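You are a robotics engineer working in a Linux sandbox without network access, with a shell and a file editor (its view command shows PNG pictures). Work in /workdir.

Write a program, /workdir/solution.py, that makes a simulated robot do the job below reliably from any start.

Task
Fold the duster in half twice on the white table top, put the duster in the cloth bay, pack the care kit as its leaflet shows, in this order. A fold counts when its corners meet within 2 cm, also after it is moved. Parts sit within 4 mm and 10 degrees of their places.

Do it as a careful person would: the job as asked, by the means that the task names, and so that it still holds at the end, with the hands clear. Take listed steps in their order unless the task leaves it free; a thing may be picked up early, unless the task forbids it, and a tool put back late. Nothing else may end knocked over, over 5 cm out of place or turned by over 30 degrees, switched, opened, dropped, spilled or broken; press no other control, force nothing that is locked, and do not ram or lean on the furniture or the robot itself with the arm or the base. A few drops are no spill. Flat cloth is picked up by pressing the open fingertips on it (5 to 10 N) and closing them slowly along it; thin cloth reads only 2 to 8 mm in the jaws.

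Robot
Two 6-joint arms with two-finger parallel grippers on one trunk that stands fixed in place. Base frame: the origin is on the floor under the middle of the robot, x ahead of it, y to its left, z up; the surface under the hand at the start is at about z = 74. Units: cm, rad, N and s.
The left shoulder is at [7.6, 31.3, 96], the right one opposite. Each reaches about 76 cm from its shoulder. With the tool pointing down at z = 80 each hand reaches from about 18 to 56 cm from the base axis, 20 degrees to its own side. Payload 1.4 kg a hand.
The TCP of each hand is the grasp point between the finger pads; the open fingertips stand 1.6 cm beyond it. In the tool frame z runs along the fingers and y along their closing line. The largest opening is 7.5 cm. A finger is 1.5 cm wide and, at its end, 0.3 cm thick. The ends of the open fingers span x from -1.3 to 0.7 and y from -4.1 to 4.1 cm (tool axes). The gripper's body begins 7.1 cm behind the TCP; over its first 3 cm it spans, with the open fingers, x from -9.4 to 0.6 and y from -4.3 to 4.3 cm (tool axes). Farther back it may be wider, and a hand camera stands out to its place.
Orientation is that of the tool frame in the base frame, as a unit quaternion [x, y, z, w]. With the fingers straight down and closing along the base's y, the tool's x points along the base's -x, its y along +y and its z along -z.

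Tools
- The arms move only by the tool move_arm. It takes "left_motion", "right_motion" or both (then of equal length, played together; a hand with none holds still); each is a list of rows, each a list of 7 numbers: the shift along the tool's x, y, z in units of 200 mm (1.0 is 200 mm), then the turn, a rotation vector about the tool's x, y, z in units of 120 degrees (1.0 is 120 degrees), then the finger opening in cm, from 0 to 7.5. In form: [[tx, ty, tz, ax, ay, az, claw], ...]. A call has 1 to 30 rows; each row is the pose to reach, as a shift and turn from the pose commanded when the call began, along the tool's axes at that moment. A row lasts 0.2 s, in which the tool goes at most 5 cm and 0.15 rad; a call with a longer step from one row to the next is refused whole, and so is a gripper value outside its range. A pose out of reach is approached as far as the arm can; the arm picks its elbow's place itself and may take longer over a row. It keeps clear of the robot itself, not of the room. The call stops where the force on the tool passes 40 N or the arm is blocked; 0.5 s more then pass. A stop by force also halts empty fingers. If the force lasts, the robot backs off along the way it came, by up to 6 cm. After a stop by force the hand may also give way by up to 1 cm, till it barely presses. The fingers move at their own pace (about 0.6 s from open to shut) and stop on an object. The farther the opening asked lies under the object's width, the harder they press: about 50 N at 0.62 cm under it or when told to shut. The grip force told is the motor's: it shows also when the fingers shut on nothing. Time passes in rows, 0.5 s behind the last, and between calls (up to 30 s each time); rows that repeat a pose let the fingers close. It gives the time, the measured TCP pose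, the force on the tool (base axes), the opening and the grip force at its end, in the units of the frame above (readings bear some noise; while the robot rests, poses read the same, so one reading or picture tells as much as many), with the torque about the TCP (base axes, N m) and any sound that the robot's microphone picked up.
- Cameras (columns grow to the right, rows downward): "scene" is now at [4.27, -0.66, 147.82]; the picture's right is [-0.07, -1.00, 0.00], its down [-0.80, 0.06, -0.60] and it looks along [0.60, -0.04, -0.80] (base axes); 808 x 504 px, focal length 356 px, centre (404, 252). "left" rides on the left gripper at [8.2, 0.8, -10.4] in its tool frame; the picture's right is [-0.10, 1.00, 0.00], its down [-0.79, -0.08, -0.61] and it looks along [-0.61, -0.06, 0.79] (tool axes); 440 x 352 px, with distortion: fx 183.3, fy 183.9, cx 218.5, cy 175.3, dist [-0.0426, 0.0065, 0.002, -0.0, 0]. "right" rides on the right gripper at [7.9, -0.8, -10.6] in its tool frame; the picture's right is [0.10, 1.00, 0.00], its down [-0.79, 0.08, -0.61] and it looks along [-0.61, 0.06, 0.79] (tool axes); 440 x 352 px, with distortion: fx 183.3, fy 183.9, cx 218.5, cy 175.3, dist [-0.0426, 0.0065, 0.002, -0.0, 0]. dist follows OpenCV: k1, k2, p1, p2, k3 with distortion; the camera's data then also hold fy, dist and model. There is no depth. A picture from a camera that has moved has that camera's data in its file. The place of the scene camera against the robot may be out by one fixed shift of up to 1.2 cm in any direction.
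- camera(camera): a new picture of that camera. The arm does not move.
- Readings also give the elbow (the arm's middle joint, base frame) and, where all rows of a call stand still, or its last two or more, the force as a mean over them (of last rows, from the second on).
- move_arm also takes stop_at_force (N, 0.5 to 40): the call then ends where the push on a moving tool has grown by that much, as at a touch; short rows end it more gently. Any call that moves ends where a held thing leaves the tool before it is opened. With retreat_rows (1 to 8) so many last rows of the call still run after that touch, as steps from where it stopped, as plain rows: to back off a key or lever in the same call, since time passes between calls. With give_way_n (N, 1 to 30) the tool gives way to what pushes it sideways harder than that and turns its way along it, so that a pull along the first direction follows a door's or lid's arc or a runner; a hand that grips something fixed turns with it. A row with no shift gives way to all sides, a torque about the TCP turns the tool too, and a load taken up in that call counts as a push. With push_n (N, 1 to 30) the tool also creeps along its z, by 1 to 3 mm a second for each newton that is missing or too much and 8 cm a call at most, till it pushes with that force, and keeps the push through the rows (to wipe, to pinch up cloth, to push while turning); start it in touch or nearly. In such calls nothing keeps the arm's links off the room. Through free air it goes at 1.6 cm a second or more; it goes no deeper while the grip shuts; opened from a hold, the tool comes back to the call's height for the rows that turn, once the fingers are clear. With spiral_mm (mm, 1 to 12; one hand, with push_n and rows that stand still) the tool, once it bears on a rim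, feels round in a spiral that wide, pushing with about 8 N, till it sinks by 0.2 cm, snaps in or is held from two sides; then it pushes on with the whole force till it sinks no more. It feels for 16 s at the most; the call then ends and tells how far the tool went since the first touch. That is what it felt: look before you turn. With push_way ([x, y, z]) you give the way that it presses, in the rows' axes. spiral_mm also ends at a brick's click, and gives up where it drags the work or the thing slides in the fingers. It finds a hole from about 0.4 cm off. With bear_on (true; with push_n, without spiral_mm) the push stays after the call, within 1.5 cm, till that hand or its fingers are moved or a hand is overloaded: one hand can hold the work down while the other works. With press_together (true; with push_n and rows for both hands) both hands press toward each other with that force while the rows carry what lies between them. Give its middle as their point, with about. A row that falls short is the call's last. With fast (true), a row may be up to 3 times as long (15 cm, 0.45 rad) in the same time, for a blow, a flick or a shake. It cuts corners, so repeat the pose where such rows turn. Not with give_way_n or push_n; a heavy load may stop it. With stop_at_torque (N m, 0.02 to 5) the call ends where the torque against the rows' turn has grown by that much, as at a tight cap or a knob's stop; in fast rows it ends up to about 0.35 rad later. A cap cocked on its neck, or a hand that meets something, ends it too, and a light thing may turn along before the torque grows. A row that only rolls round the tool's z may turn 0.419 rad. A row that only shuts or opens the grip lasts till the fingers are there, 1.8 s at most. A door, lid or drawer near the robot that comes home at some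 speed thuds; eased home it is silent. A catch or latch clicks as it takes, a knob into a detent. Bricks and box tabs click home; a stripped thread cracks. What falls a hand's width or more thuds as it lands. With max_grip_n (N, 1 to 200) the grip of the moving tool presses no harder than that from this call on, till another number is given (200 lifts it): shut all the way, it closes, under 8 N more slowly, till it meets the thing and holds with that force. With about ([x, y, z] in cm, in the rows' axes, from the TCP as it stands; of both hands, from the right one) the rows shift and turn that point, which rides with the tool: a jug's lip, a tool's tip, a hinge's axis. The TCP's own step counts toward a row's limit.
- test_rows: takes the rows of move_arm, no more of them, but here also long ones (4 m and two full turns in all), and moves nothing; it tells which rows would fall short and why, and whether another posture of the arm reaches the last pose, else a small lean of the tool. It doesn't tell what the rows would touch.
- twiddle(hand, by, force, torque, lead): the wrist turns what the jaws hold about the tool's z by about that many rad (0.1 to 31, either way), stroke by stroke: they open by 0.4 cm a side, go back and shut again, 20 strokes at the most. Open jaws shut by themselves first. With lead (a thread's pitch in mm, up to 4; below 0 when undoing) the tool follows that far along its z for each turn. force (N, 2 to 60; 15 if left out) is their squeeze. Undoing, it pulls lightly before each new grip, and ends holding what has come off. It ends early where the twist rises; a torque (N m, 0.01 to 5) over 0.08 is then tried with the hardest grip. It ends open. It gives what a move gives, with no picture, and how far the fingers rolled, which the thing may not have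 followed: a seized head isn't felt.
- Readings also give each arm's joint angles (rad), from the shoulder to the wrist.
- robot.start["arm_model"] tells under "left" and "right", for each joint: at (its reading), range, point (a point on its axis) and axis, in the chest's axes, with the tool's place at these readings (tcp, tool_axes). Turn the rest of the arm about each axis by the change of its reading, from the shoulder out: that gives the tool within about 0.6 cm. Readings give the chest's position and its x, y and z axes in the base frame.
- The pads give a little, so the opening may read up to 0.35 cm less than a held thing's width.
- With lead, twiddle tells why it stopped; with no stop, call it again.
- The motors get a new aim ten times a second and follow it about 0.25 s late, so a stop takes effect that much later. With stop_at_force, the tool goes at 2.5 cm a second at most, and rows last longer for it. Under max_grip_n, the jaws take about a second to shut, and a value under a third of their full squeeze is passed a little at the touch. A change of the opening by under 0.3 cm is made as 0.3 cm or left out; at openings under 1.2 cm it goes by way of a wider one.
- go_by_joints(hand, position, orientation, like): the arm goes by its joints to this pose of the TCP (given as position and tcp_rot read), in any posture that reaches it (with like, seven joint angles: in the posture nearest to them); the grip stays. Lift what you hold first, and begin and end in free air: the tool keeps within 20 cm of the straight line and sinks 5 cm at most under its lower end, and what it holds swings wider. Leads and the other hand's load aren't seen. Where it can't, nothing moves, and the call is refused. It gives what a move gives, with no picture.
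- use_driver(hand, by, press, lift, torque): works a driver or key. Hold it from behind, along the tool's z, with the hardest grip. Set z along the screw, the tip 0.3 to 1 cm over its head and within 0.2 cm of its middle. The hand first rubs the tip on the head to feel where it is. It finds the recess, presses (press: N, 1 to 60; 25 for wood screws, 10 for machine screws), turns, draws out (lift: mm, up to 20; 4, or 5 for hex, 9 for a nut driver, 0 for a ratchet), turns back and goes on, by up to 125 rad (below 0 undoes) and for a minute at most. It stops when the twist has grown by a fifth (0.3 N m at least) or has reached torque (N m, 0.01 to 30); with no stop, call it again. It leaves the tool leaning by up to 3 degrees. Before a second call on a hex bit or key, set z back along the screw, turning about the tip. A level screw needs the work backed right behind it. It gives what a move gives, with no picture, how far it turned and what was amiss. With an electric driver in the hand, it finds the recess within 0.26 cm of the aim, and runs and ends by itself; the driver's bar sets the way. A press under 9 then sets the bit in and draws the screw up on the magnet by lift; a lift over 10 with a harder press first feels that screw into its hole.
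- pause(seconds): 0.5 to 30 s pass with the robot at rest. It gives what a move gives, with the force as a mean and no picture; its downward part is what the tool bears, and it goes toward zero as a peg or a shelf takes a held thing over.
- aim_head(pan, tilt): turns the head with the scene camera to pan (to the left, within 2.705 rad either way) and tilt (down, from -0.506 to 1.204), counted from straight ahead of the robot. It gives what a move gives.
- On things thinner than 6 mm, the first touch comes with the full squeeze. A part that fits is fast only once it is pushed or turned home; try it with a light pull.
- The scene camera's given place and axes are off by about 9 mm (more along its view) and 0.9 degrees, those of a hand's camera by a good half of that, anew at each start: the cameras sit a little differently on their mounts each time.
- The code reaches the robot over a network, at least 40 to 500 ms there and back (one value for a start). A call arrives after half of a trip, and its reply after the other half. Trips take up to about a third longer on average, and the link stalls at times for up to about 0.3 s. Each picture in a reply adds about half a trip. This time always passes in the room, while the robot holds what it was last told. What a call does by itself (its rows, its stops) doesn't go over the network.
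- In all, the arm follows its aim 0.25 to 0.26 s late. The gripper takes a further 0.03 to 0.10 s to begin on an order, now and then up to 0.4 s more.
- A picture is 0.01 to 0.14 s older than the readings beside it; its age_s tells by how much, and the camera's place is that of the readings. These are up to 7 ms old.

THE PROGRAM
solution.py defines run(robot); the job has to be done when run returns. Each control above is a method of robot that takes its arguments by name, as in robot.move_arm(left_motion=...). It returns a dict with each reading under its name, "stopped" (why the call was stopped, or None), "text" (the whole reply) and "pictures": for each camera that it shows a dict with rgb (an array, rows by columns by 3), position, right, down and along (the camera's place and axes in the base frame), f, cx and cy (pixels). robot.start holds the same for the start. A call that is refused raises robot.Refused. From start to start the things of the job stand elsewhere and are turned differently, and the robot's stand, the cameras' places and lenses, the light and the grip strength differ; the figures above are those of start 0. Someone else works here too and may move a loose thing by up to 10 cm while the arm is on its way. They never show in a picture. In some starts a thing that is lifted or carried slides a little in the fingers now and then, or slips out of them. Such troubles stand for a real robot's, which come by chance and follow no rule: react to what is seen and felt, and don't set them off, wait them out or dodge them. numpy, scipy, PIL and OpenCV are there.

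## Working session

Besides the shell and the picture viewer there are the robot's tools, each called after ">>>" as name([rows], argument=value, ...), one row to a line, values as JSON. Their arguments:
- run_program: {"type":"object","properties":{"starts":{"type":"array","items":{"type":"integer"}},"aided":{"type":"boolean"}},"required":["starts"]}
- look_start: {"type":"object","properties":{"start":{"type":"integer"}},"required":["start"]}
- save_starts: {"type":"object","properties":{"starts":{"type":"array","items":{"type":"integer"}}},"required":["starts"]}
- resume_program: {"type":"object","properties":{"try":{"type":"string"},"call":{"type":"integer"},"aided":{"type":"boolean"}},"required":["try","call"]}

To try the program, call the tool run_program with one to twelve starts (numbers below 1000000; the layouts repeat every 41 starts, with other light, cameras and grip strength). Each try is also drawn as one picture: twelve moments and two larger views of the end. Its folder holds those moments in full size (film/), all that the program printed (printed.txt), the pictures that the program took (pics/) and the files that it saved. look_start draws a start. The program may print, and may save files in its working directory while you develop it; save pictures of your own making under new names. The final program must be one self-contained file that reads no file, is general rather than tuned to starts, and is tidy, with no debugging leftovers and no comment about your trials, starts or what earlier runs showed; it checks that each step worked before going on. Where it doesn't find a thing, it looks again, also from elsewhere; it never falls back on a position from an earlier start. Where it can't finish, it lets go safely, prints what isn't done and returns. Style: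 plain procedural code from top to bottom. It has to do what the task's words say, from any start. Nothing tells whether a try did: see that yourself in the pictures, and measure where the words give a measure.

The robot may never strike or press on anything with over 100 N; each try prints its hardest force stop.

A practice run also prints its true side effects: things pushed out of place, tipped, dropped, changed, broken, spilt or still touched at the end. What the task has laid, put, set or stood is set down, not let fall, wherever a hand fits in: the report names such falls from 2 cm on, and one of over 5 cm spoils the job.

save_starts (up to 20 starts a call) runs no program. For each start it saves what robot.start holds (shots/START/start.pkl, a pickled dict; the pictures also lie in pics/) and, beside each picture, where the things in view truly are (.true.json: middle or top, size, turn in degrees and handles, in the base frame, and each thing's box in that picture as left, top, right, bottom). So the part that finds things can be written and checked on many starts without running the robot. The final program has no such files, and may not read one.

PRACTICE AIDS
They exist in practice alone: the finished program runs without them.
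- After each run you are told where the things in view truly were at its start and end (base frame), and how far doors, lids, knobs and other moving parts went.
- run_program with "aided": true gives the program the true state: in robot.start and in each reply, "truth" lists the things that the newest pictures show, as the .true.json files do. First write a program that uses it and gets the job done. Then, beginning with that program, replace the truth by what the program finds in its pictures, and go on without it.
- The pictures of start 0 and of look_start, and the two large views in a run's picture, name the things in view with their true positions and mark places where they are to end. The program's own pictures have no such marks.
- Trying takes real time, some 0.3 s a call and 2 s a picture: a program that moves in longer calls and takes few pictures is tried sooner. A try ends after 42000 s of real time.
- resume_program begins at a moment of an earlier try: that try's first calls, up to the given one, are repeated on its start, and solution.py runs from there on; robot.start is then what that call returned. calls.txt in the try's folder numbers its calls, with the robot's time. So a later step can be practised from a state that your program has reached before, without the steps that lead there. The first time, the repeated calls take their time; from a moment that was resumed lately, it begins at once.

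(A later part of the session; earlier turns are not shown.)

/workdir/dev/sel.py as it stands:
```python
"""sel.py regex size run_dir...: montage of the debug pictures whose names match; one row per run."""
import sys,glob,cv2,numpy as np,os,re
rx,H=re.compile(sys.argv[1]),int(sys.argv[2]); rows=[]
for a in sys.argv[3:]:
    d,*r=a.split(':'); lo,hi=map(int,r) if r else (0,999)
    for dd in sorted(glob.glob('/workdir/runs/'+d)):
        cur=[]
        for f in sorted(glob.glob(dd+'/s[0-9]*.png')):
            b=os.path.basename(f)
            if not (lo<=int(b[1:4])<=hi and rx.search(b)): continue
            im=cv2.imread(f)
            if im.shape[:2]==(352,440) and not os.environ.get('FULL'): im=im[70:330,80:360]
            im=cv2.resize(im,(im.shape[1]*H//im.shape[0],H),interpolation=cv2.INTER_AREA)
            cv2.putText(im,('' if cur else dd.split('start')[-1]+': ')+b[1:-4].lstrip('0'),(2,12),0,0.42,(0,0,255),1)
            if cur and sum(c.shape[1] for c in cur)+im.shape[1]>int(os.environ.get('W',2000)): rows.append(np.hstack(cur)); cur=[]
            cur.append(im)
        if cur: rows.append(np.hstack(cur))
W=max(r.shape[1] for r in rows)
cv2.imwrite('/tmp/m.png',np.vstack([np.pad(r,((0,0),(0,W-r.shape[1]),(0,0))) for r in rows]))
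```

View /tmp/m.png

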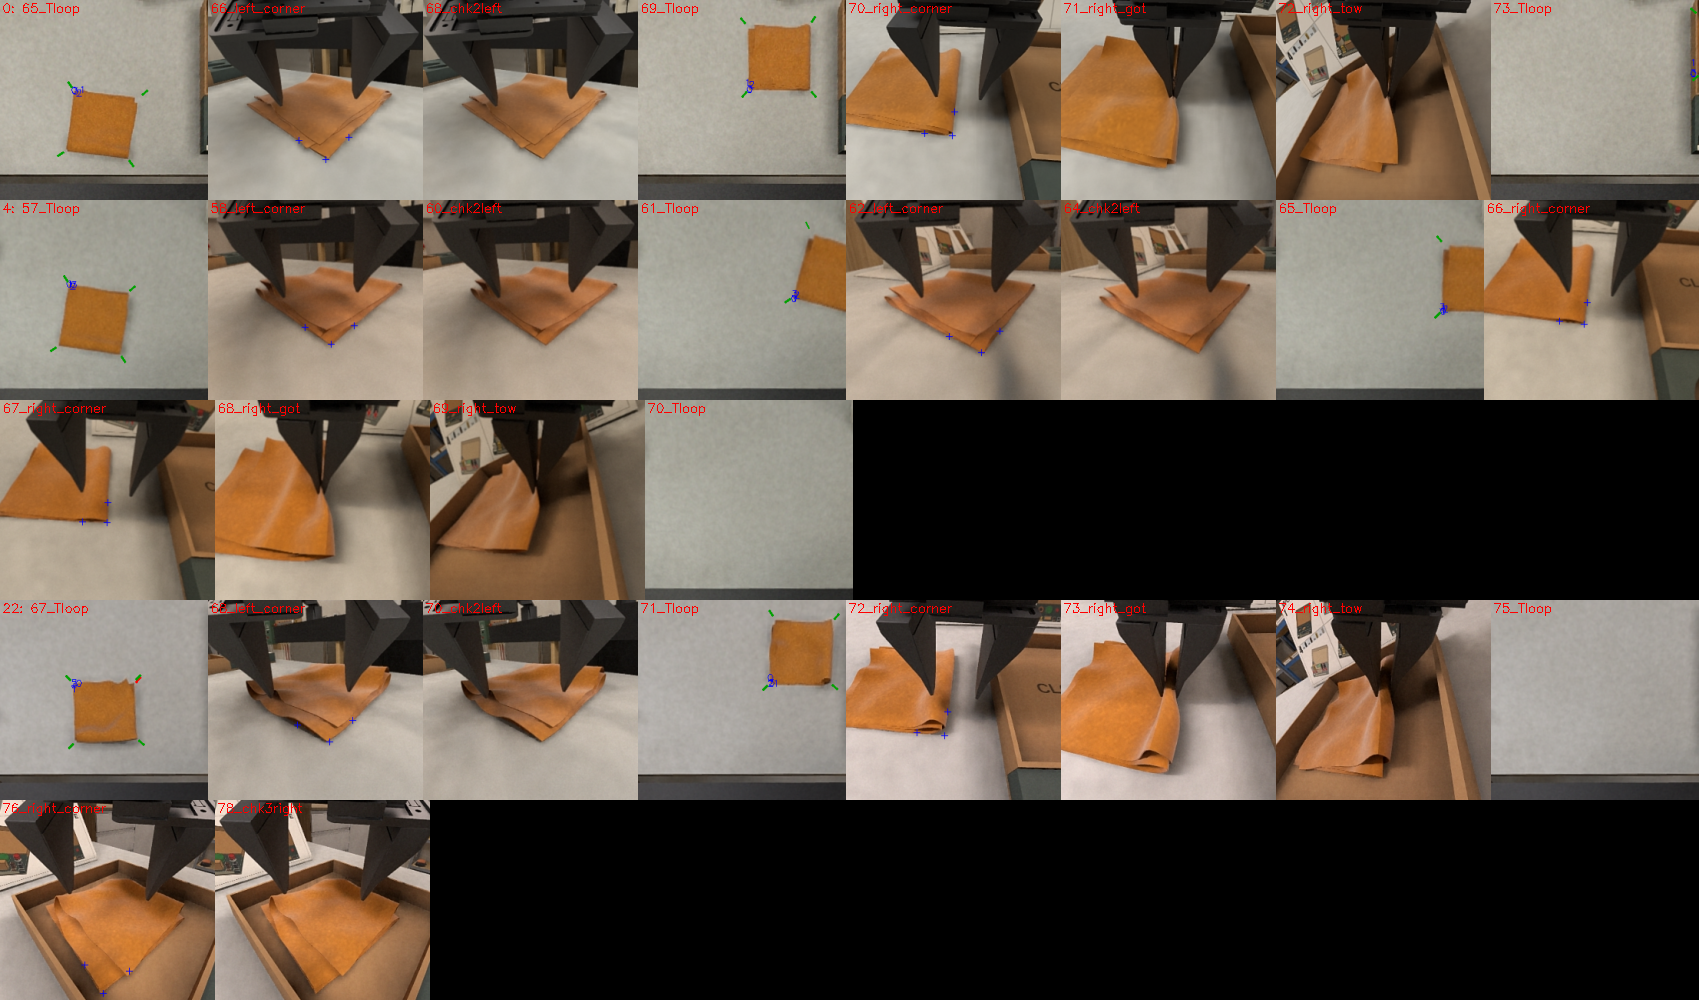

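```bash
cd /workdir/runs; for s in 0 2 4 6 8 12 15 19 22 28; do echo == $s; awk '/ START /{p=1} p{print} /RELEASED/{p=0}' 184_start$s/log.txt | grep -v 'bear\|behind' | sed -e 's/in tool.*\]\] F/F/' -e 's/top\/bot//' -e 's/, /,/g' -e 's/  */ /g' | grep -v 'SHOW lay\|SHOW in\|corner ' | cut -c1-200; done
```

```text
== 0
 559.8 START (-0.4 0.5 0.2) (-29.2 0.5 -0.1) (-28.8 0.6 -0.1) max 29.2
 580.7 pinch right [35.28 -4.33] open 3.8 down [-0.26 -0.04 0.07] got [0.38 1.63 0.15] gap 0.23 (1,[-1.0,12.2,-1.9])
 594.2 SHOW ready [[0.4,1.4,1.3],[0.0,0.3,1.4]] L [1. 3.6 3. ] K [5.5 8.5 9. ] F 0.3 6.01 0.23 far [[29.3,0.8,0.1],[28.9,0.3,0.4]]
 601.1 SHOW shut [[1.3,1.1,3.0],[0.2,1.7,1.4]] L [2.1 4.1 1.7] K [5.6 8.6 9. ] F 1.4 0.2 0.23 far [[28.1,0.4,0.2],[28.2,0.2,0.4]]
 609.2 PLAY None ['right hand out of reach,approached as far as the arm can: row 1 (row 1: joint 6 at its end (1 is at the shoulder); short by 0.3 cm and 0.017 rad)']
 610.2 PLAY None ['right hand out of reach,approached as far as the arm can: row 1 (row 1: joint 6 at its end (1 is at the shoulder); short by 2.1 cm and 0.07 rad)']
 611.3 PLAY None ['right hand out of reach,approached as far as the arm can: row 1 (row 1: joint 6 at its end (1 is at the shoulder); short by 3.2 cm and 0.105 rad)']
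 619.4 SHOW down [[5.1,4.2,3.8],[4.7,3.2,3.2]] L [4.1 6.3 1.8] K [ 3. 16.3 1.8] F 0.7 0.2 0.23 far [[6.7,2.3,0.2],[6.7,2.1,0.3]]
 622.2 RELEASED (0.1 0.2 0.1) (0.6 -1.6 0.2) (-0.3 -1.0 0.3) max 1.9
== 2
 724.7 START (-0.2 1.0 0.6) (-27.8 1.6 0.0) (-29.5 1.1 0.0) max 29.5
 740.7 pinch right [35.07 -5.51] open 3.8 down [-0.48 -0.1 -0.01] got [-0.1 1.08 -0.03] gap 0.21 (2,[-0.2,11.7,-2.1])
 752.2 SHOW ready [[2.1,0.3,0.2],[0.7,0.2,0.1]] L [1.6 3.5 2.8] K [5.6 7.9 8.6] F 0.7 6.03 0.22 far [[29.9,1.7,0.1],[29.7,0.8,0.7]]
 758.2 SHOW shut [[1.3,-0.1,2.0],[1.0,0.3,0.1]] L [2.9 3.6 1.6] K [5.7 7.9 8.6] F 0.2 0.8 0.22 far [[29.8,1.8,0.1],[29.7,0.9,0.7]]
 771.5 SHOW down [[5.5,0.9,1.6],[-2.6,8.6,1.3]] L [6.3 4.3 0.7] K [ 8.6 12.6 2.4] F 0.4 0.2 0.22 far [[8.0,1.6,0.1],[7.3,0.4,0.5]]
 774.0 RELEASED (-0.1 1.5 0.4) (-1.1 1.2 1.2) (-12.2 -3.7 1.5) max 13.2
== 4
 499.8 START (-0.3 0.2 0.0) (-29.1 0.6 0.1) (-29.4 0.6 0.0) max 29.4
 518.8 PLAY stopped in row 3 (right hand): the held thing left the tool; the commanded pose is now the measured one []
 518.8 pinch right [34.71 -5.93] open 3.8 down [-0.27 -0.06 0.11] got [0.02 1.29 0.11] gap 0.0 (3,[-0.6,12.1,-2.0])
 531.6 pinch right [34.94 -5.78] open 4.3 down [-0.18 -0.08 0.11] got [0.02 1.47 0.16] gap 0.12 (3,[-1.3,11.8,-2.1])
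 544.7 SHOW ready [[-0.8,0.3,1.1],[-1.0,-0.0,0.8]] L [0.7 3.7 2.9] K [4.8 8.6 9. ] F -0.4 5.96 0.12 far [[28.6,1.1,0.1],[28.2,1.0,0.1]]
 551.4 SHOW shut [[0.5,0.4,3.3],[-1.1,1.7,2.1]] L [1.6 4. 1.9] K [4.7 8.6 9. ] F 0.2 0.2 0.12 far [[27.2,0.9,0.1],[27.0,0.8,0.1]]
 566.8 SHOW down [[6.4,1.4,3.4],[5.7,1.0,3.7]] L [4.6 4.2 1.8] K [ 4.9 12.8 1.9] F 2.8 0.2 0.12 far [[7.8,0.2,0.1],[7.8,0.1,0.1]]
 569.5 RELEASED (0.2 0.1 0.0) (0.1 -1.0 0.2) (-0.2 -0.7 0.7) max 1.2
== 6
 793.5 START (0.5 0.6 0.5) (-28.5 0.6 0.6) (-28.6 0.6 0.5) max 29.2
 814.5 pinch right [35.78 -4.95] open 3.8 down [-0.42 -0.11 0.17] got [0.39 1.65 0.68] gap 0.18 (3,[-0.8,12.4,-1.8])
 827.5 SHOW ready [[0.5,-0.2,0.8],[0.3,-0.3,0.7]] L [1.7 3.7 2.9] K [5.5 8.4 8.9] F 1.3 5.96 0.18 far [[28.9,0.6,0.1],[29.4,0.1,0.7]]
 834.3 SHOW shut [[1.9,-0.6,0.9],[1.2,0.2,1.6]] L [3. 4.1 1.8] K [5.5 8.4 8.9] F 0.6 0.22 0.18 far [[28.9,0.6,0.1],[29.4,0.1,0.6]]
 850.0 SHOW down [[5.7,0.2,2.3],[5.3,0.1,1.3]] L [5.5 4.7 1.6] K [ 6.7 13. 2.5] F 2.7 0.2 0.16 far [[7.1,0.4,0.1],[7.3,-0.3,0.2]]
 852.7 RELEASED (0.4 0.6 0.1) (-0.1 0.5 0.2) (-0.9 0.8 0.2) max 1.3
== 8
 572.5 START (-0.1 0.2 0.3) (-29.3 0.3 0.2) (-28.3 0.7 0.0) max 29.3
 590.6 pinch right [35.09 -4.97] open 3.8 down [-0.22 -0.06 -0.43] got [ 0.36 1.44 -0.34] gap 0.2 (0,[-2.0,10.5,-1.4])
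 602.2 SHOW ready [[-1.0,2.5,2.8],[-0.1,0.6,0.3]] L [0.8 4.2 2.9] K [5.2 8.3 8.3] F 0.1 5.98 0.2 far [[29.0,0.8,0.1],[28.1,0.3,0.5]]
 608.0 SHOW shut [[0.1,2.8,4.6],[1.0,0.5,1.7]] L [2. 4.6 1.9] K [5.2 8.3 8.3] F 1.9 0.2 0.2 far [[28.5,0.6,0.1],[27.0,-0.2,0.6]]
 620.7 SHOW down [[6.2,5.3,4.7],[5.3,2.0,2.8]] L [4.4 5.8 1.6] K [ 3.5 13.7 1.8] F 2.5 0.2 0.2 far [[7.8,2.3,0.1],[6.1,1.2,0.3]]
 623.0 RELEASED (-1.6 0.9 0.4) (2.2 -2.2 0.8) (-0.5 -0.2 0.6) max 4.9
1129.4 START (0.1 0.2 0.1) (-28.5 0.6 -0.3) (-28.9 0.3 -0.3) max 29.0
1146.8 pinch right [35.56 -5.13] open 3.8 down [-0.27 -0.01 -0.42] got [ 0.27 1.54 -0.37] gap 0.18 (0,[-1.5,11.8,-1.5])
1158.6 SHOW ready [[0.1,1.9,1.4],[-1.0,0.4,0.3]] L [0.2 4. 3. ] K [5.1 8.1 8.4] F 1.5 5.94 0.15 far [[28.3,0.7,0.4],[28.4,0.5,0.5]]
1164.3 SHOW shut [[0.5,2.0,2.7],[-0.8,1.1,1.6]] L [1.2 4.4 1.6] K [5.1 8.1 8.3] F 0.0 0.2 0.15 far [[27.9,0.5,0.4],[28.0,0.4,0.5]]
1177.6 SHOW down [[5.3,1.9,3.2],[5.4,0.0,3.8]] L [4.3 3.5 1.7] K [ 4.2 12.5 1.3] F 3.4 0.2 0.15 far [[8.0,-0.0,0.3],[8.0,-0.1,0.4]]
1179.9 RELEASED (0.1 0.0 0.0) (-0.6 -1.1 0.6) (-1.0 0.0 0.9) max 1.5
== 12
 874.4 START (0.1 0.6 -0.1) (-27.9 0.2 0.9) (-28.4 -0.0 0.8) max 28.5
 898.0 pinch right [34.9 -5.62] open 3.8 down [-0.3 -0.09 -0.14] got [0.08 1.31 0. ] gap 0.18 (2,[-0.4,12.2,-1.1])
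 912.5 SHOW ready [[0.6,0.2,1.0],[0.3,0.6,1.1]] L [1.4 5.7 2.7] K [5.4 8.7 8.5] F 0.0 5.99 0.18 far [[28.8,0.3,0.2],[29.0,-0.3,0.1]]
 920.5 SHOW shut [[0.9,1.7,1.3],[1.0,0.9,1.4]] L [3. 6.3 2.4] K [5.3 8.9 8.3] F 1.0 0.22 0.18 far [[28.8,0.3,0.2],[28.9,-0.3,0.1]]
 939.6 SHOW down [[6.5,-2.8,1.7],[7.0,-3.2,2.3]] L [5.4 2.9 2. ] K [5.9 9.6 1.6] F 1.8 0.22 0.18 far [[8.1,-1.3,0.2],[8.1,-1.8,0.1]]
 942.9 RELEASED (-0.0 0.5 0.0) (-1.5 1.8 0.4) (-0.5 2.0 0.6) max 2.3
== 15
 796.5 START (0.3 0.9 0.9) (-28.9 0.6 1.6) (-29.1 0.3 0.0) max 29.4
 815.3 pinch right [35.04 -4.82] open 3.8 down [-0.06 0.13 0.02] got [0.4 1.77 0.05] gap 0.21 (1,[0.4,11.8,-0.4])
 827.5 SHOW ready [[0.9,-0.6,1.7],[0.3,0.2,0.1]] L [1.7 3.1 2.8] K [5.2 8. 8.9] F 0.2 6.01 0.21 far [[29.3,1.2,0.1],[29.7,0.4,1.1]]
 833.6 SHOW shut [[3.0,-1.1,3.0],[0.9,1.7,2.2]] L [3.2 3.4 1.9] K [5.2 8. 8.9] F 1.8 0.21 0.21 far [[28.9,1.1,0.1],[29.3,0.3,1.1]]
 847.4 SHOW down [[5.5,1.4,2.4],[2.7,3.2,3.4]] L [3.7 5.2 1.4] K [ 4.9 13.1 2.4] F 5.2 0.21 0.22 far [[6.3,1.5,0.1],[6.2,0.5,0.3]]
 849.9 RELEASED (0.2 0.9 0.1) (0.1 0.8 0.2) (-0.5 0.2 1.3) max 1.6
== 19
 424.9 START (-0.6 0.4 0.6) (-29.7 -0.3 0.3) (-29.2 0.5 0.7) max 29.7
 442.0 pinch right [35.05 -5.33] open 3.8 down [-0.35 0.03 0.52] got [0.42 1.48 0.57] gap 0.21 (2,[-1.8,10.9,-2.2])
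 453.7 SHOW ready [[-0.5,2.5,1.7],[0.1,2.1,1.3]] L [0.6 4.4 3.1] K [5.8 8.5 9.4] F 0.9 5.98 0.21 far [[29.3,1.0,0.1],[28.6,0.6,0.6]]
 459.5 SHOW shut [[0.7,2.5,3.3],[1.2,2.3,2.4]] L [1.5 4.6 1.7] K [5.9 8.5 9.4] F 1.3 0.21 0.21 far [[28.8,0.8,0.1],[28.0,0.4,0.7]]
 472.3 SHOW down [[6.7,4.9,3.4],[6.2,4.3,2.6]] L [6. 6.5 0.7] K [ 5.8 15.4 3.1] F 2.3 0.21 0.21 far [[8.7,3.8,0.1],[7.7,3.4,0.3]]
 474.6 RELEASED (-1.0 0.5 0.3) (1.3 -1.5 2.6) (-1.7 -0.2 1.6) max 3.8
== 22
 549.9 START (-0.3 1.5 0.2) (-29.1 1.9 0.1) (-29.0 1.2 -0.2) max 29.1
 570.8 pinch right [35.3 -5.91] open 3.8 down [-0.34 -0.05 -0.04] got [0.24 1.21 0.01] gap 0.19 (1,[-0.3,11.7,-2.1])
 584.0 SHOW ready [[0.9,0.1,1.0],[0.9,0.7,0.1]] L [1.6 3.8 3. ] K [5.8 8.3 8.6] F 0.4 6.02 0.19 far [[29.6,2.0,0.3],[29.3,0.5,0.5]]
 590.9 SHOW shut [[2.9,-0.3,3.3],[2.5,0.8,1.8]] L [3.2 4.3 2.1] K [5.7 8.3 8.6] F 0.9 0.22 0.19 far [[29.6,2.0,0.3],[29.2,0.5,0.4]]
 607.1 SHOW down [[7.4,1.3,2.6],[6.3,1.7,1.9]] L [5.8 5. 0.7] K [ 6. 12.4 2.4] F 2.1 0.22 0.19 far [[8.4,2.4,0.1],[7.8,1.2,0.3]]
 610.1 RELEASED (-0.5 1.2 0.0) (0.0 1.3 0.0) (-1.4 1.1 0.4) max 1.8
== 28
 625.2 START (-0.3 -0.0 0.9) (-29.0 0.5 0.0) (-28.8 0.1 0.0) max 29.0
 646.2 pinch right [35.2 -4.56] open 3.8 down [-0.09 0. -0.13] got [ 0.26 1.72 -0.05] gap 0.21 (0,[-0.5,12.6,-1.7])
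 659.5 SHOW ready [[0.2,-0.1,0.6],[-0.1,-0.1,0.5]] L [0.9 3.3 2.9] K [4.9 8.3 8.8] F -0.3 6.02 0.21 far [[29.1,0.8,0.1],[28.8,0.8,1.0]]
 666.5 SHOW shut [[1.4,-0.6,3.1],[0.8,0.5,1.2]] L [2.3 3.6 1.9] K [4.9 8.3 8.8] F 2.3 0.24 0.21 far [[28.6,0.7,0.1],[28.3,0.7,1.0]]
 682.8 SHOW down [[4.6,3.3,3.6],[2.7,3.6,2.9]] L [3.2 6.8 1.3] K [ 3. 15.1 1.9] F 2.9 0.24 0.24 far [[6.4,3.1,0.1],[6.1,3.2,1.0]]
 685.8 RELEASED (-0.1 -0.0 0.6) (0.1 -0.2 0.6) (-1.2 -0.3 1.5) max 1.9
1051.6 START (0.6 0.3 0.1) (-28.2 0.1 1.0) (-28.4 0.2 0.4) max 29.0
1070.1 PLAY stopped in row 3 (right hand): the held thing left the tool; the commanded pose is now the measured one []
1070.1 pinch right [34.74 -4.42] open 3.8 down [-0.32 -0.03 -0.15] got [-0.11 1.13 -0.1 ] gap 0.0 (0,[-0.5,12.4,-1.7])
1089.3 pinch right [34.67 -4.09] open 4.3 down [-0.11 -0.06 -0.15] got [ 0.09 1.41 -0.08] gap 0.21 (1,[-1.4,9.8,-0.7])
1102.8 SHOW ready [[-0.1,2.5,2.2],[-1.8,1.0,0.8]] L [-0.3 4.6 3. ] K [5. 8.3 8.7] F 1.1 5.98 0.21 far [[27.1,1.8,0.1],[27.6,1.6,0.3]]
1109.8 SHOW shut [[0.5,2.6,2.5],[0.1,0.6,2.7]] L [0.8 4.7 1.9] K [5. 8.3 8.6] F 1.5 0.21 0.21 far [[26.6,1.6,0.1],[27.1,1.4,0.3]]
1118.6 PLAY None ['right hand out of reach,approached as far as the arm can: row 3 (row 3: joint 6 at its end (1 is at the shoulder); short by 0.5 cm and 0.017 rad)']
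1126.8 SHOW down [[4.3,6.0,2.9],[4.7,4.2,4.0]] L [3.6 7.6 1.9] K [ 3.2 16.4 1.8] F 1.4 0.21 0.21 far [[6.5,3.3,0.1],[6.3,3.3,1.0]]
1129.7 RELEASED (0.0 -0.1 0.4) (-0.4 -4.1 0.2) (-1.0 -0.4 1.0) max 4.1
```

```bash
cd /workdir/dev; W=1900 python3 sel.py 'Lready|Lshut|Llay|Ldown|Lrel|chk2' 190 184_start2 184_start8 184_start12 184_start19 184_start28 184_start6
```

```text
(no output)
```

View /tmp/m.png

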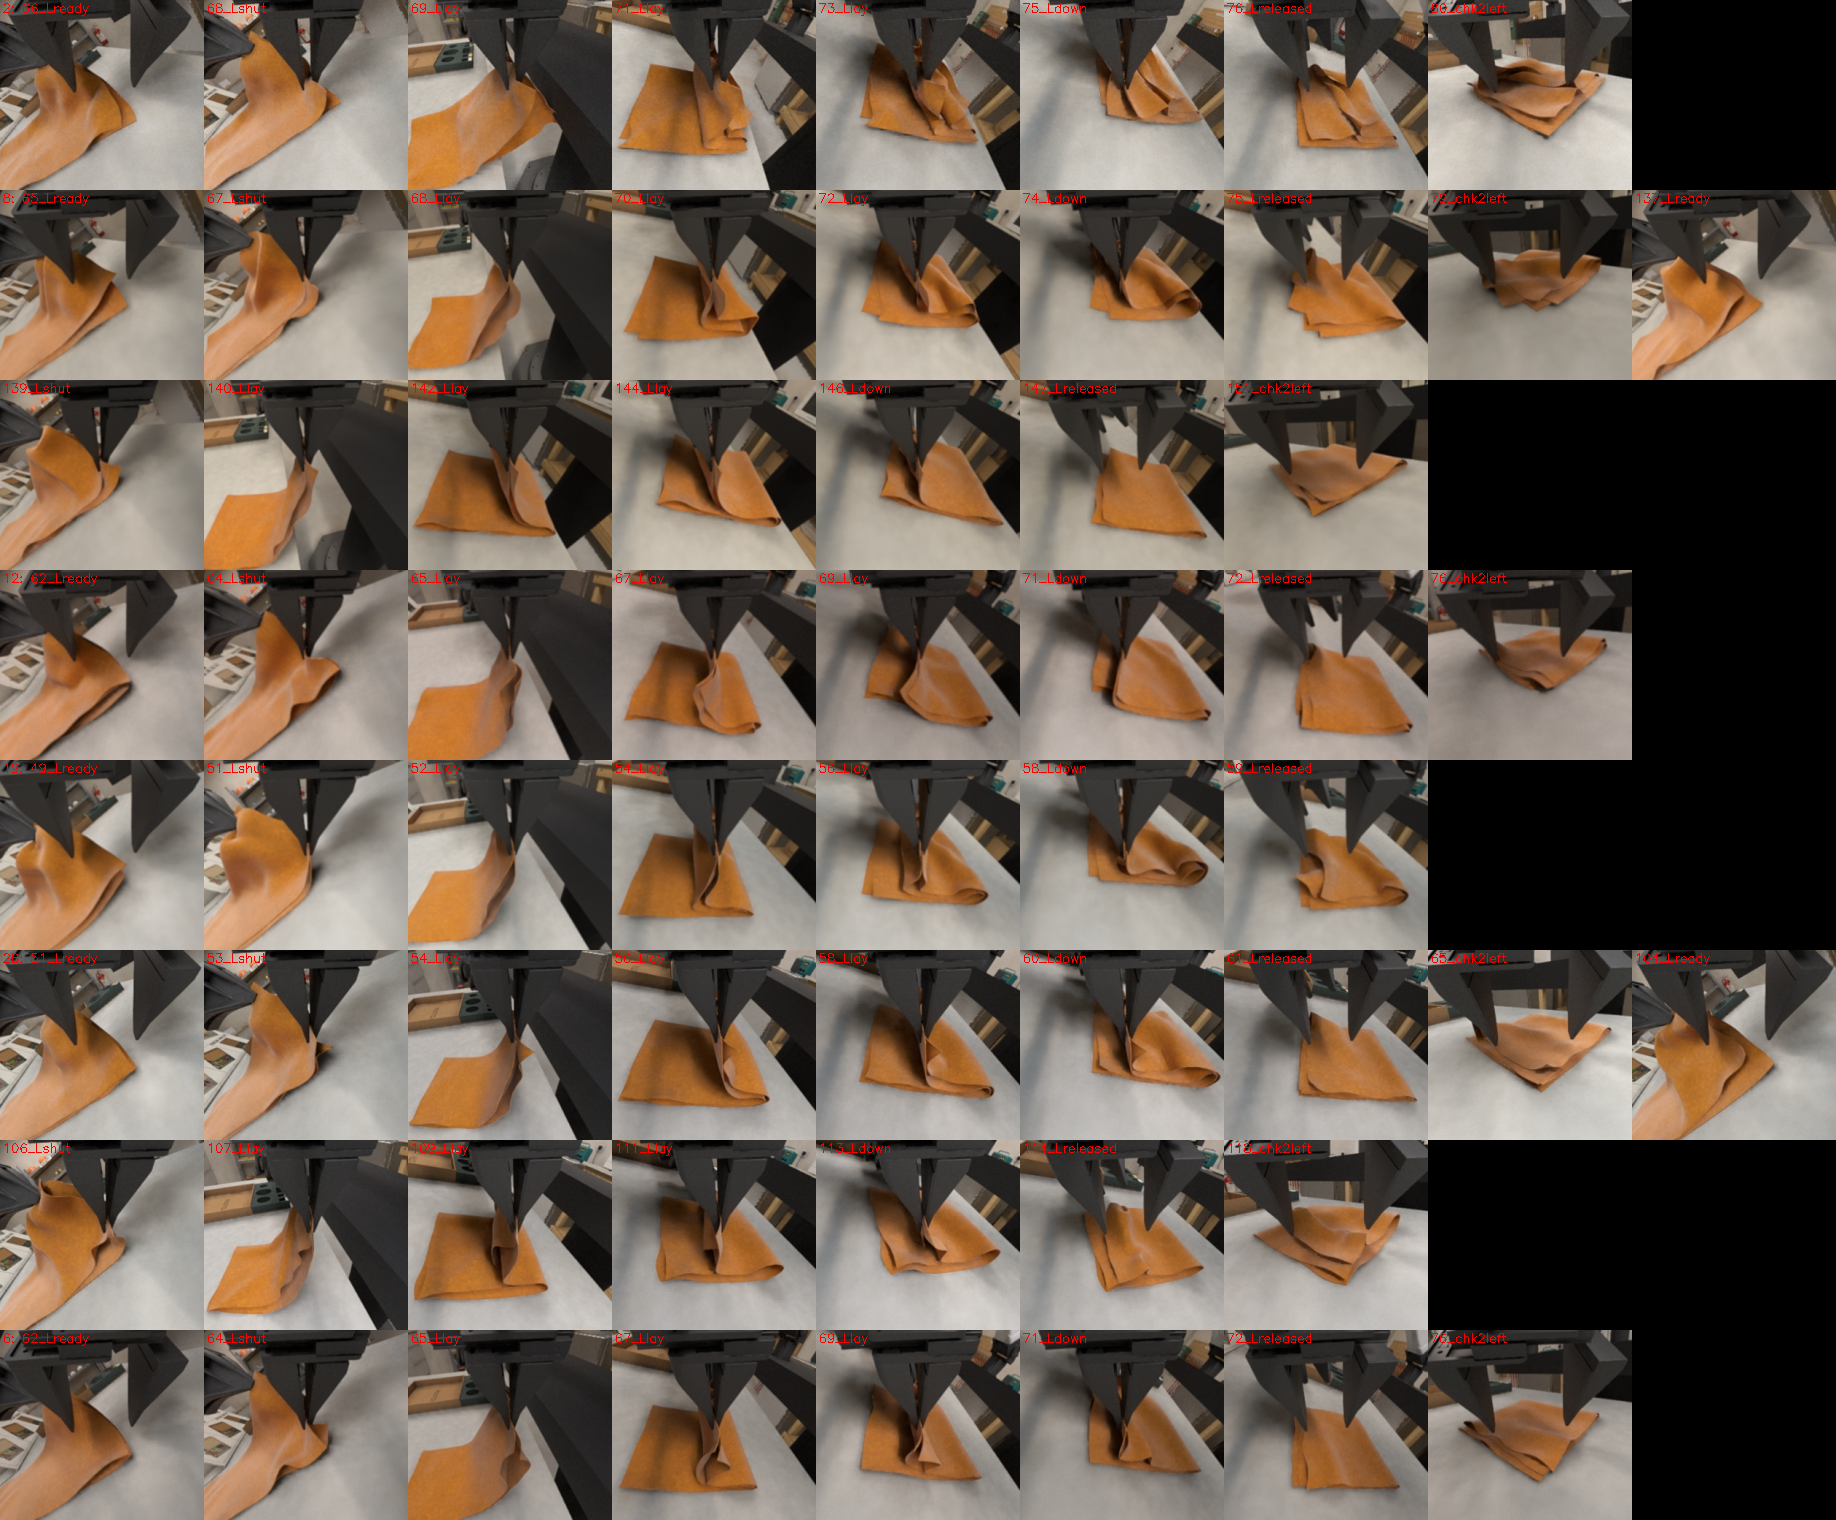

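```bash
cd /workdir/runs; ls 184_start8/pics | sed -n '1,12p'; ls 184_start8/pics | wc -l; grep -n 'camera' 184_start8/calls.txt | awk 'NR>60 && NR<80'; sed -n '300,330p' 184_start8/calls.txt | cut -c1-150; cat ../dev/zz.py; for s in 0 2 4 6 8 12 15 19 22 28; do echo == $s; awk '/ START /{p=1} p{print} /behind/{p=0}' 184_start$s/log.txt | grep 'bear\|corner right' | sed -e 's/  */ /g' | awk '/bear/{printf "%s/%s ", $4,$5; next} {printf "\n%s\n", $0}'; echo; done
```

```text
000_left.json
000_left.png
000_right.json
000_right.png
000_scene.json
000_scene.png
006_scene.json
006_scene.png
009_left.json
009_left.png
010_right.json
010_right.png
728
183:183 205.4 s camera
185:185 211.5 s camera
193:193 227.8 s camera
196:196 236.1 s camera
198:198 242.4 s camera
210:210 260.1 s camera
221:221 284.7 s camera
223:223 285.0 s camera
225:225 290.9 s camera
226:226 291.1 s camera
235:235 311.2 s camera
237:237 312.6 s camera
245:245 328.3 s camera
253:253 347.0 s camera
255:255 347.3 s camera
258:258 354.8 s camera
259:259 355.0 s camera
270:270 375.0 s camera
274:274 387.8 s camera
300 426.6 s move_arm
301 427.8 s move_arm
302 429.0 s move_arm
303 432.6 s move_arm
304 433.7 s move_arm
305 433.8 s camera
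306 436.9 s move_arm
307 443.5 s move_arm
308 445.5 s move_arm
309 445.5 s camera
310 445.9 s camera
311 448.9 s move_arm
312 455.3 s move_arm
313 457.7 s move_arm
314 457.7 s camera
315 457.9 s camera
316 460.8 s move_arm
317 462.8 s move_arm
318 465.5 s move_arm
319 467.1 s move_arm
320 467.2 s camera
321 467.4 s camera
322 472.2 s move_arm
323 473.8 s move_arm
324 475.0 s move_arm
325 479.4 s move_arm
326 479.5 s camera
327 479.7 s test_rows
328 479.7 s test_rows
329 479.8 s test_rows
330 479.8 s camera
"""zz.py run regex [x0 y0 x1 y1 k cols]: zoomed crops of hand pictures"""
import sys,glob,cv2,numpy as np,os,re
a=sys.argv; x0,y0,x1,y1,k,cols=[int(v) for v in a[3:9]] if len(a)>3 else (140,150,300,290,3,4)
ims=[]
for d in a[1].split(','):
  for f in sorted(glob.glob('/workdir/runs/'+d+'*/s[0-9]*.png')):
    b=os.path.basename(f)
    if re.search(a[2],b):
        im=cv2.imread(f)
        if im.shape[:2]!=(352,440): continue
        im=cv2.resize(im[y0:y1,x0:x1],None,fx=k,fy=k,interpolation=cv2.INTER_CUBIC)
        im=np.uint8(255*(im/255.)**0.7)
        cv2.putText(im,f.split('/')[-2].replace('_start','/')+' '+b[1:-4].lstrip('0'),(2,14),0,0.5,(0,0,255),1); ims.append(im)
ims+=[ims[0]*0]*(-len(ims)%cols)
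cv2.imwrite('/tmp/m.png',np.vstack([np.hstack(ims[i:i+cols]) for i in range(0,len(ims),cols)]))
== 0

 564.0 corner right 0.82 [32.7 -4.85] [-0.2 0.3] -0.03 (1, array([ 2.7, 14.4])) 
0.63/6.6 0.81/9.3 0.72/8.9 0.76/8.8 0.61/8.3 0.84/8.9 
== 2

 728.7 corner right 0.81 [32.2 -6.36] [0.1 0.5] 0.00 (2, array([ 2.1, 13.2])) 
1.00/6.5 0.61/7.8 0.82/7.4 0.42/9.2 
== 4

 504.0 corner right 0.81 [32.25 -6.58] [-0.3 0.3] 0.00 (2, array([ 2.2, 14.1])) 
0.52/8.2 0.63/9.8 0.76/8.0 0.50/6.7 0.35/7.4 
 520.5 corner right 0.78 [31.95 -6.28] [ 0.2 -0.1] 0.00 (2, array([ 1.6, 13.7])) 
0.77/5.9 0.44/9.0 
== 6

 797.7 corner right 0.82 [33.22 -5.68] [-0.2 0.3] 0.00 (0, array([ 2. , 14.4])) 
1.00/7.3 0.63/9.9 1.00/8.1 0.96/9.7 -0.59/7.8 -0.35/7.3 
== 8

 576.5 corner right 0.81 [32.51 -5.89] [-0.2 0.7] -0.03 (0, array([ 2.4, 13.8])) 
1.00/6.4 1.00/7.7 0.64/7.9 0.81/8.7 0.77/7.4 -0.18/7.8 
1133.4 corner right 0.81 [32.89 -6.07] [-0.1 0.6] 0.00 (0, array([ 2.5, 13.8])) 
1.00/6.4 1.00/5.8 1.00/8.3 0.92/8.5 -0.40/7.9 
== 12

 878.9 corner right 0.82 [32.23 -6.13] [-0.1 0.2] 0.00 (2, array([ 2.6, 14. ])) 
1.00/7.1 0.90/6.4 1.00/8.8 0.92/7.6 -1.00/7.8 0.05/8.3 
== 15

 800.6 corner right 0.80 [32.56 -5.69] [-0.3 0.7] -0.03 (0, array([ 2.8, 13. ])) 
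0.70/6.4 0.92/9.7 0.78/9.1 0.52/6.9 0.86/9.3 0.48/6.4 
== 19

 429.1 corner right 0.82 [32.37 -5.93] [-0.1 0.4] -0.03 (2, array([ 2.2, 13.3])) 
0.89/8.2 0.60/7.9 0.66/8.7 0.46/6.9 0.38/8.4 
== 22

 554.1 corner right 0.80 [32.45 -6.63] [0.1 0.3] 0.03 (1, array([ 2.3, 13.4])) 
1.00/7.0 0.94/9.4 0.65/9.3 0.60/8.7 0.55/8.7 -0.35/8.5 
== 28

 629.4 corner right 0.82 [32.72 -5.26] [-0.3 0.4] -0.03 (0, array([ 2.6, 14.1])) 
1.00/6.9 0.85/8.0 0.68/7.4 0.74/8.5 1.00/7.8 -1.00/7.9 
1055.9 corner right 0.81 [32.06 -4.85] [-0.1 0.2] 0.00 (1, array([ 3. , 14.1])) 
0.78/7.4 1.00/6.9 0.90/8.4 0.20/8.3 
1071.9 corner right 0.77 [31.96 -4.65] [-0.1 0. ] 0.03 (0, array([ 2.1, 13.8])) 
1.00/7.3 0.85/7.4 -0.47/8.4 -0.59/8.2 0.92/7.5 0.80/8.2 
```

```bash
cd /workdir/dev; cat > pt.py <<'EOF'
"""pt.py run_glob start_regex stop_regex line_regex cam [x0 y0 x1 y1 k cols]: the program's pictures at matching log lines"""
import sys,glob,re,cv2,numpy as np,os
a=sys.argv; x0,y0,x1,y1,k,cols=[float(v) if i==4 else int(v) for i,v in enumerate(a[6:12])] if len(a)>6 else (110,140,310,310,1.5,6)
ims=[]
for d in sorted(sum([glob.glob('/workdir/runs/'+g) for g in a[1].split(',')],[]),key=lambda d:(d.split('_start')[0],int(d.split('start')[-1]))):
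    calls=[(int(l.split()[0]),float(l.split()[1])) for l in open(d+'/calls.txt') if l.split()[-1]=='camera']
    calls=[c for c in calls if os.path.exists(f'{d}/pics/{c[0]:03d}_{a[5]}.png')]; on=False
    for l in open(d+'/log.txt'):
        if re.search(a[2],l): on=True
        if on and re.search(a[4],l):
            t=float(l.split()[0]); n=min(calls,key=lambda c:abs(c[1]-t))[0]
            im=cv2.resize(cv2.imread(f'{d}/pics/{n:03d}_{a[5]}.png')[::-1,::-1][y0:y1,x0:x1],None,fx=k,fy=k,interpolation=cv2.INTER_CUBIC)
            im=np.uint8(255*(im/255.)**0.75)
            cv2.putText(im,d.split('/')[-1].replace('_start','/')+' '+' '.join(l.split()[:2]),(2,14),0,0.5,(0,0,255),1); ims.append(im)
        if re.search(a[3],l): on=False
ims+=[ims[0]*0]*(-len(ims)%cols)
cv2.imwrite('/tmp/m.png',np.vstack([np.hstack(ims[i:i+cols]) for i in range(0,len(ims),cols)]))
EOF
python3 pt.py '184*' ' START ' behind 'corner right|pinch right' right
```

```text
(no output)
```

View /tmp/m.png

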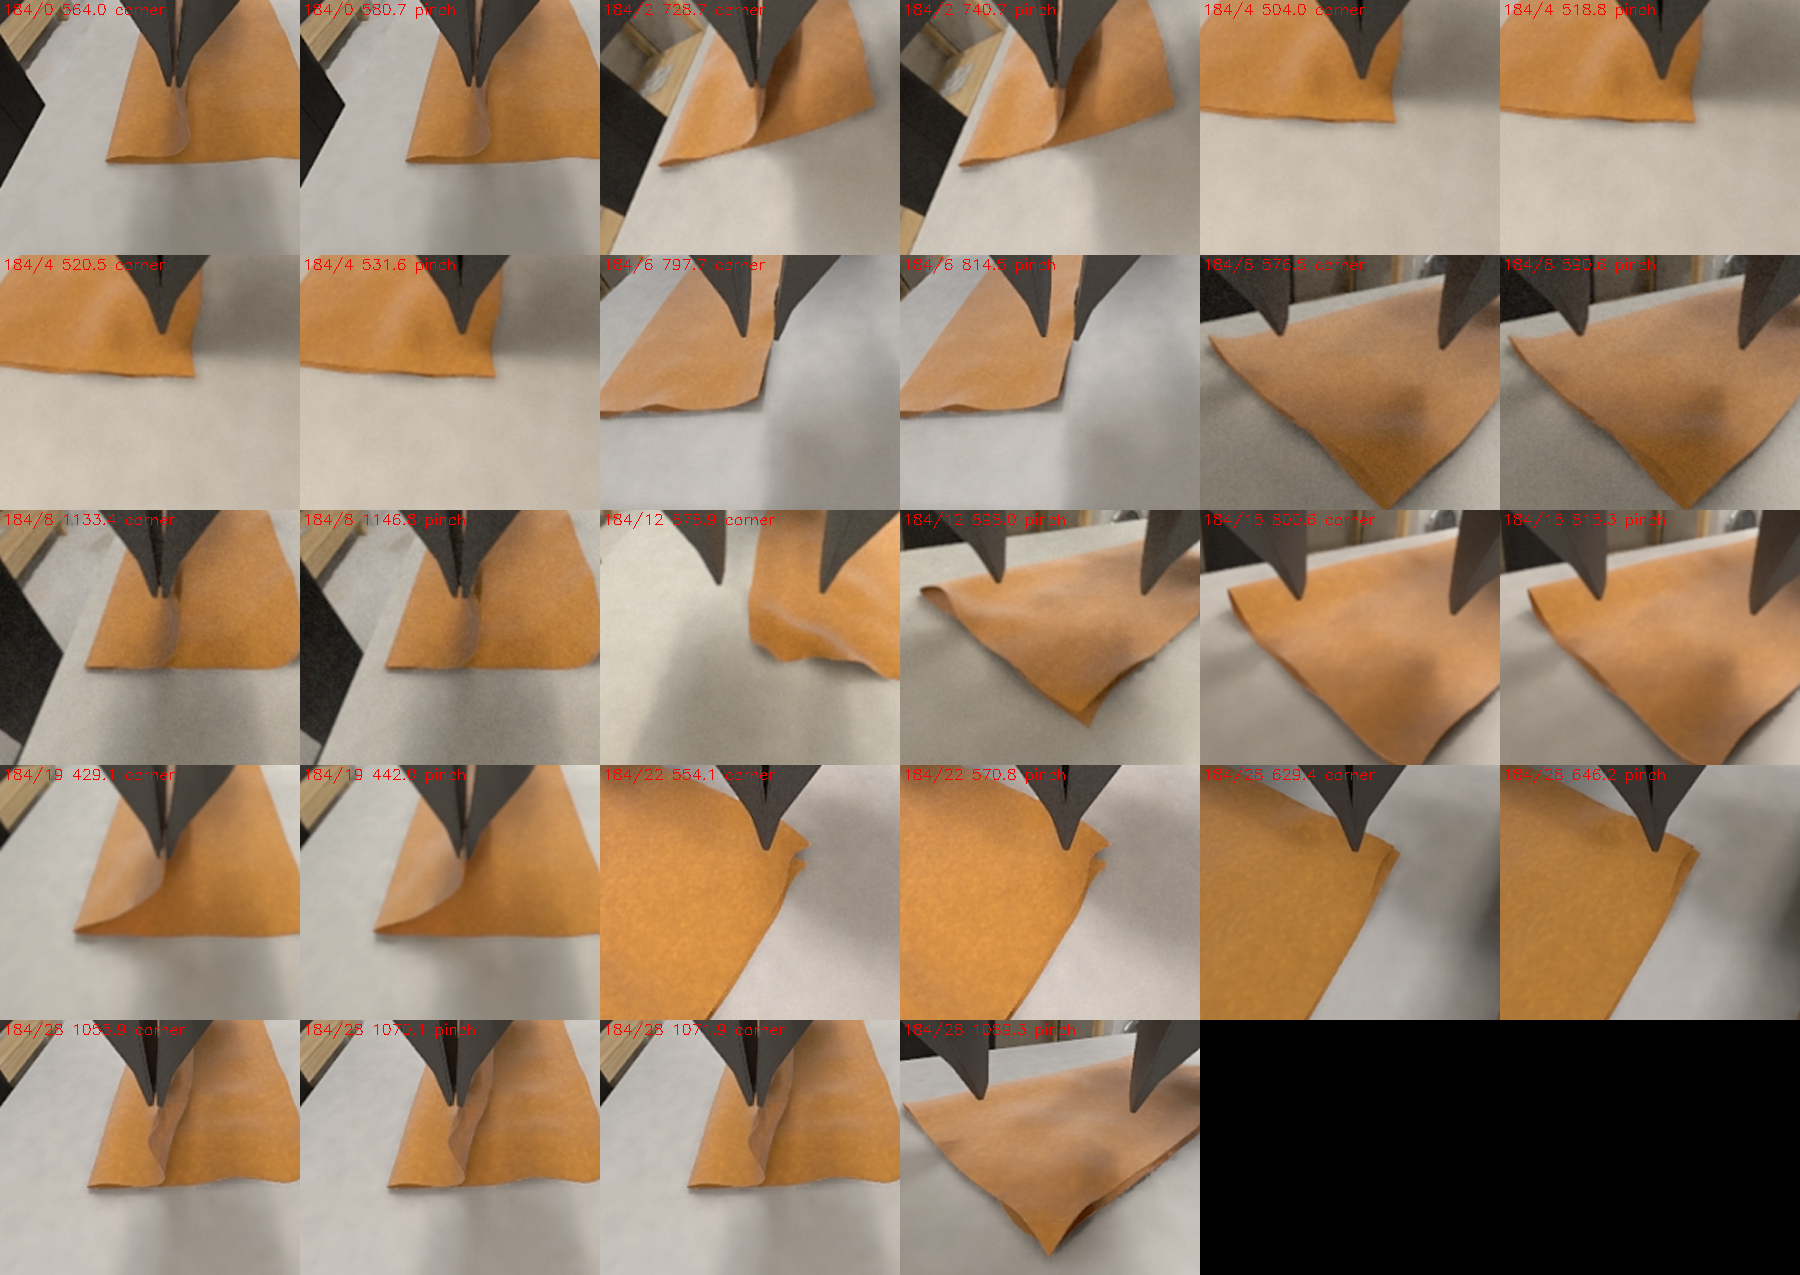

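```bash
cd /workdir/runs; cat 184_start8/pics/010_right.json | head -c 600; echo; tail -2 184_start8/calls.txt; tail -2 184_start8/log.txt | cut -c1-100; grep pause 184_start8/calls.txt | head -20; grep MARK 184_start8/log.txt; head -30 ../dev/dbg2.py; ls 184_start8/pics | tail -4
```

```text
{"position": [24.78, -10.63, 102.2], "right": [-0.0212, 0.9733, 0.2283], "down": [0.7055, -0.1473, 0.6933], "along": [0.7084, 0.1758, -0.6835], "f": 183.3, "cx": 218.5, "cy": 175.3, "fy": 183.9, "dist": [-0.0426, 0.0065, 0.002, -0.0, 0], "model": "radial", "age_s": 0.026}
1306 1709.9 s test_rows
1307 1713.7 s move_arm
1709.6 in pocket white 0.70 at 0.15 low 0.70
1713.7 In the cloth bay: nothing. Packed: pot, tin, bottle, cork, black, brown, yellow, white
8 8.7 s pause
12 12.6 s pause
16 16.8 s pause
20 19.8 s pause
24 23.3 s pause
28 26.3 s pause
32 30.5 s pause
36 34.3 s pause
289 412.2 s pause
331 481.0 s pause
384 572.5 s pause
425 633.0 s pause
598 958.6 s pause
649 1033.7 s pause
705 1129.4 s pause
745 1189.8 s pause
753 1210.2 s pause
 412.2 MARK edge32
 481.0 MARK edge42
 572.5 MARK turned62
 633.0 MARK packet76
 958.6 MARK edge106
1033.7 MARK edge114
1129.4 MARK turned134
1189.8 MARK packet148


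import pickle, builtins
_LOGF=open('log.txt','w')
def print(*a):
    builtins.print('%6.1f'%S.get('last',{}).get('time',0),*a,file=_LOGF); _LOGF.flush()
np.set_printoptions(suppress=True,precision=2,linewidth=200)
d=math.radians
_N=[0]
TN={'pot':'touch up pot','tin':'green beeswax tin','bottle':'worktop oil bottle','cork':'cork block',**{c:c+' filler stick' for c in ("black", "brown", "yellow", "white")}}
def tr():
    t=S.get('truth',{}).get('duster')
    return t and (t['own_corners'],t['lies_open'],t['top_z'])
def keep(cam,tag,pts=(),shapes=(),k=1):
    _N[0]+=1
    im=cv2.resize(cam['rgb'][:,:,::-1],None,fx=k,fy=k,interpolation=cv2.INTER_CUBIC).copy()
    for p in pts:
        u=(project(cam,p)+.5)*k-.5; cv2.drawMarker(im,(int(round(u[0])),int(round(u[1]))),(255,0,0),cv2.MARKER_CROSS,9,1)
    for sh,pose in shapes:
        _,px,_,ok=edges_seen(sh,cam,pose[0][None],pose[1])
        for u in (px[ok]+.5)*k-.5: cv2.circle(im,(int(round(u[0])),int(round(u[1]))),0,(255,255,0),-1)
    cv2.imwrite(f's{_N[0]:03d}_{tag}.png',im if cam['name']=='scene' else im[::-1,::-1])
def snap(name='scene',tag=''):
    c=picture(name); keep(c,name+tag); print('snap',_N[0],name,tag,tr()); return c
def st(h,tag=''):
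    l=S['last']; print(tag,h,'p',S['pose'][h][0],'aim',S['aim'][h][0],'F',l[h+'_ft_force'],'T',l[h+'_wrist_torque'],'gap',l[h+'_finger_gap'],l[h+'_gripper_force'],l['stopped'])
def top(tag='',cam=None,pts=(),k=7,c=None):
    cam=cam or picture('scene'); _N[0]+=1
    c=c if c is not None else S['zone']['middle']
    x1,y1=c[0]+25,c[1]+25
992_left.json
992_left.png
995_left.json
995_left.png
```

```bash
cd /workdir/runs; ls 184_start8/pics/*.png | sed 's/.*\///' | sort -n | awk -F_ '$1>375 && $1<500' | tr '\n' ' '; echo; awk '$1>375 && $1<450 && /camera/{printf "%s(%s) ",$1,$2}' 184_start8/calls.txt; echo; grep -c camera 184_start8/calls.txt; ls 184_start8/pics/*.png | sed 's/.*\///' | sort -n | tail -2
```

```text
383_left.png 388_left.png 389_right.png 391_left.png 392_right.png 394_left.png 395_right.png 397_left.png 398_right.png 403_left.png 404_right.png 409_left.png 410_right.png 414_scene.png 422_scene.png 425_right.png 436_right.png 440_left.png 443_left.png 445_left.png 447_left.png 449_left.png 450_left.png 452_left.png 453_left.png 455_left.png 456_left.png 458_left.png 460_left.png 464_scene.png 468_left.png 472_scene.png 474_scene.png 477_left.png 484_left.png 487_scene.png 491_right.png 
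383(571.4) 386(576.6) 397(590.7) 401(599.5) 403(602.2) 405(603.9) 407(608.0) 409(613.1) 410(613.2) 412(617.0) 413(617.1) 415(618.9) 416(619.0) 418(620.8) 420(623.0) 424(631.8) 428(641.8) 432(652.1) 434(652.4) 437(658.1) 444(669.7) 447(677.3) 
361
1347_right.png
1352_right.png
```

```bash
cd /workdir/dev; python3 - <<'EOF'
s=open('pt.py').read()
s=s.replace("""calls=[c for c in calls if os.path.exists(f'{d}/pics/{c[0]:03d}_{a[5]}.png')]; on=False""","""P=sorted((int(os.path.basename(f).split('_')[0]),f) for f in glob.glob(d+'/pics/*.png')); P=[p for p in P if p[0]>0]
    calls=[(p[0],c[1]) for p,c in zip(P[::-1],calls[::-1]) if p[1].endswith(a[5]+'.png')]; on=False""")
open('pt.py','w').write(s)
EOF
python3 pt.py '184*' ' START ' behind 'corner right|pinch right' right
```

```text
(no output)
```

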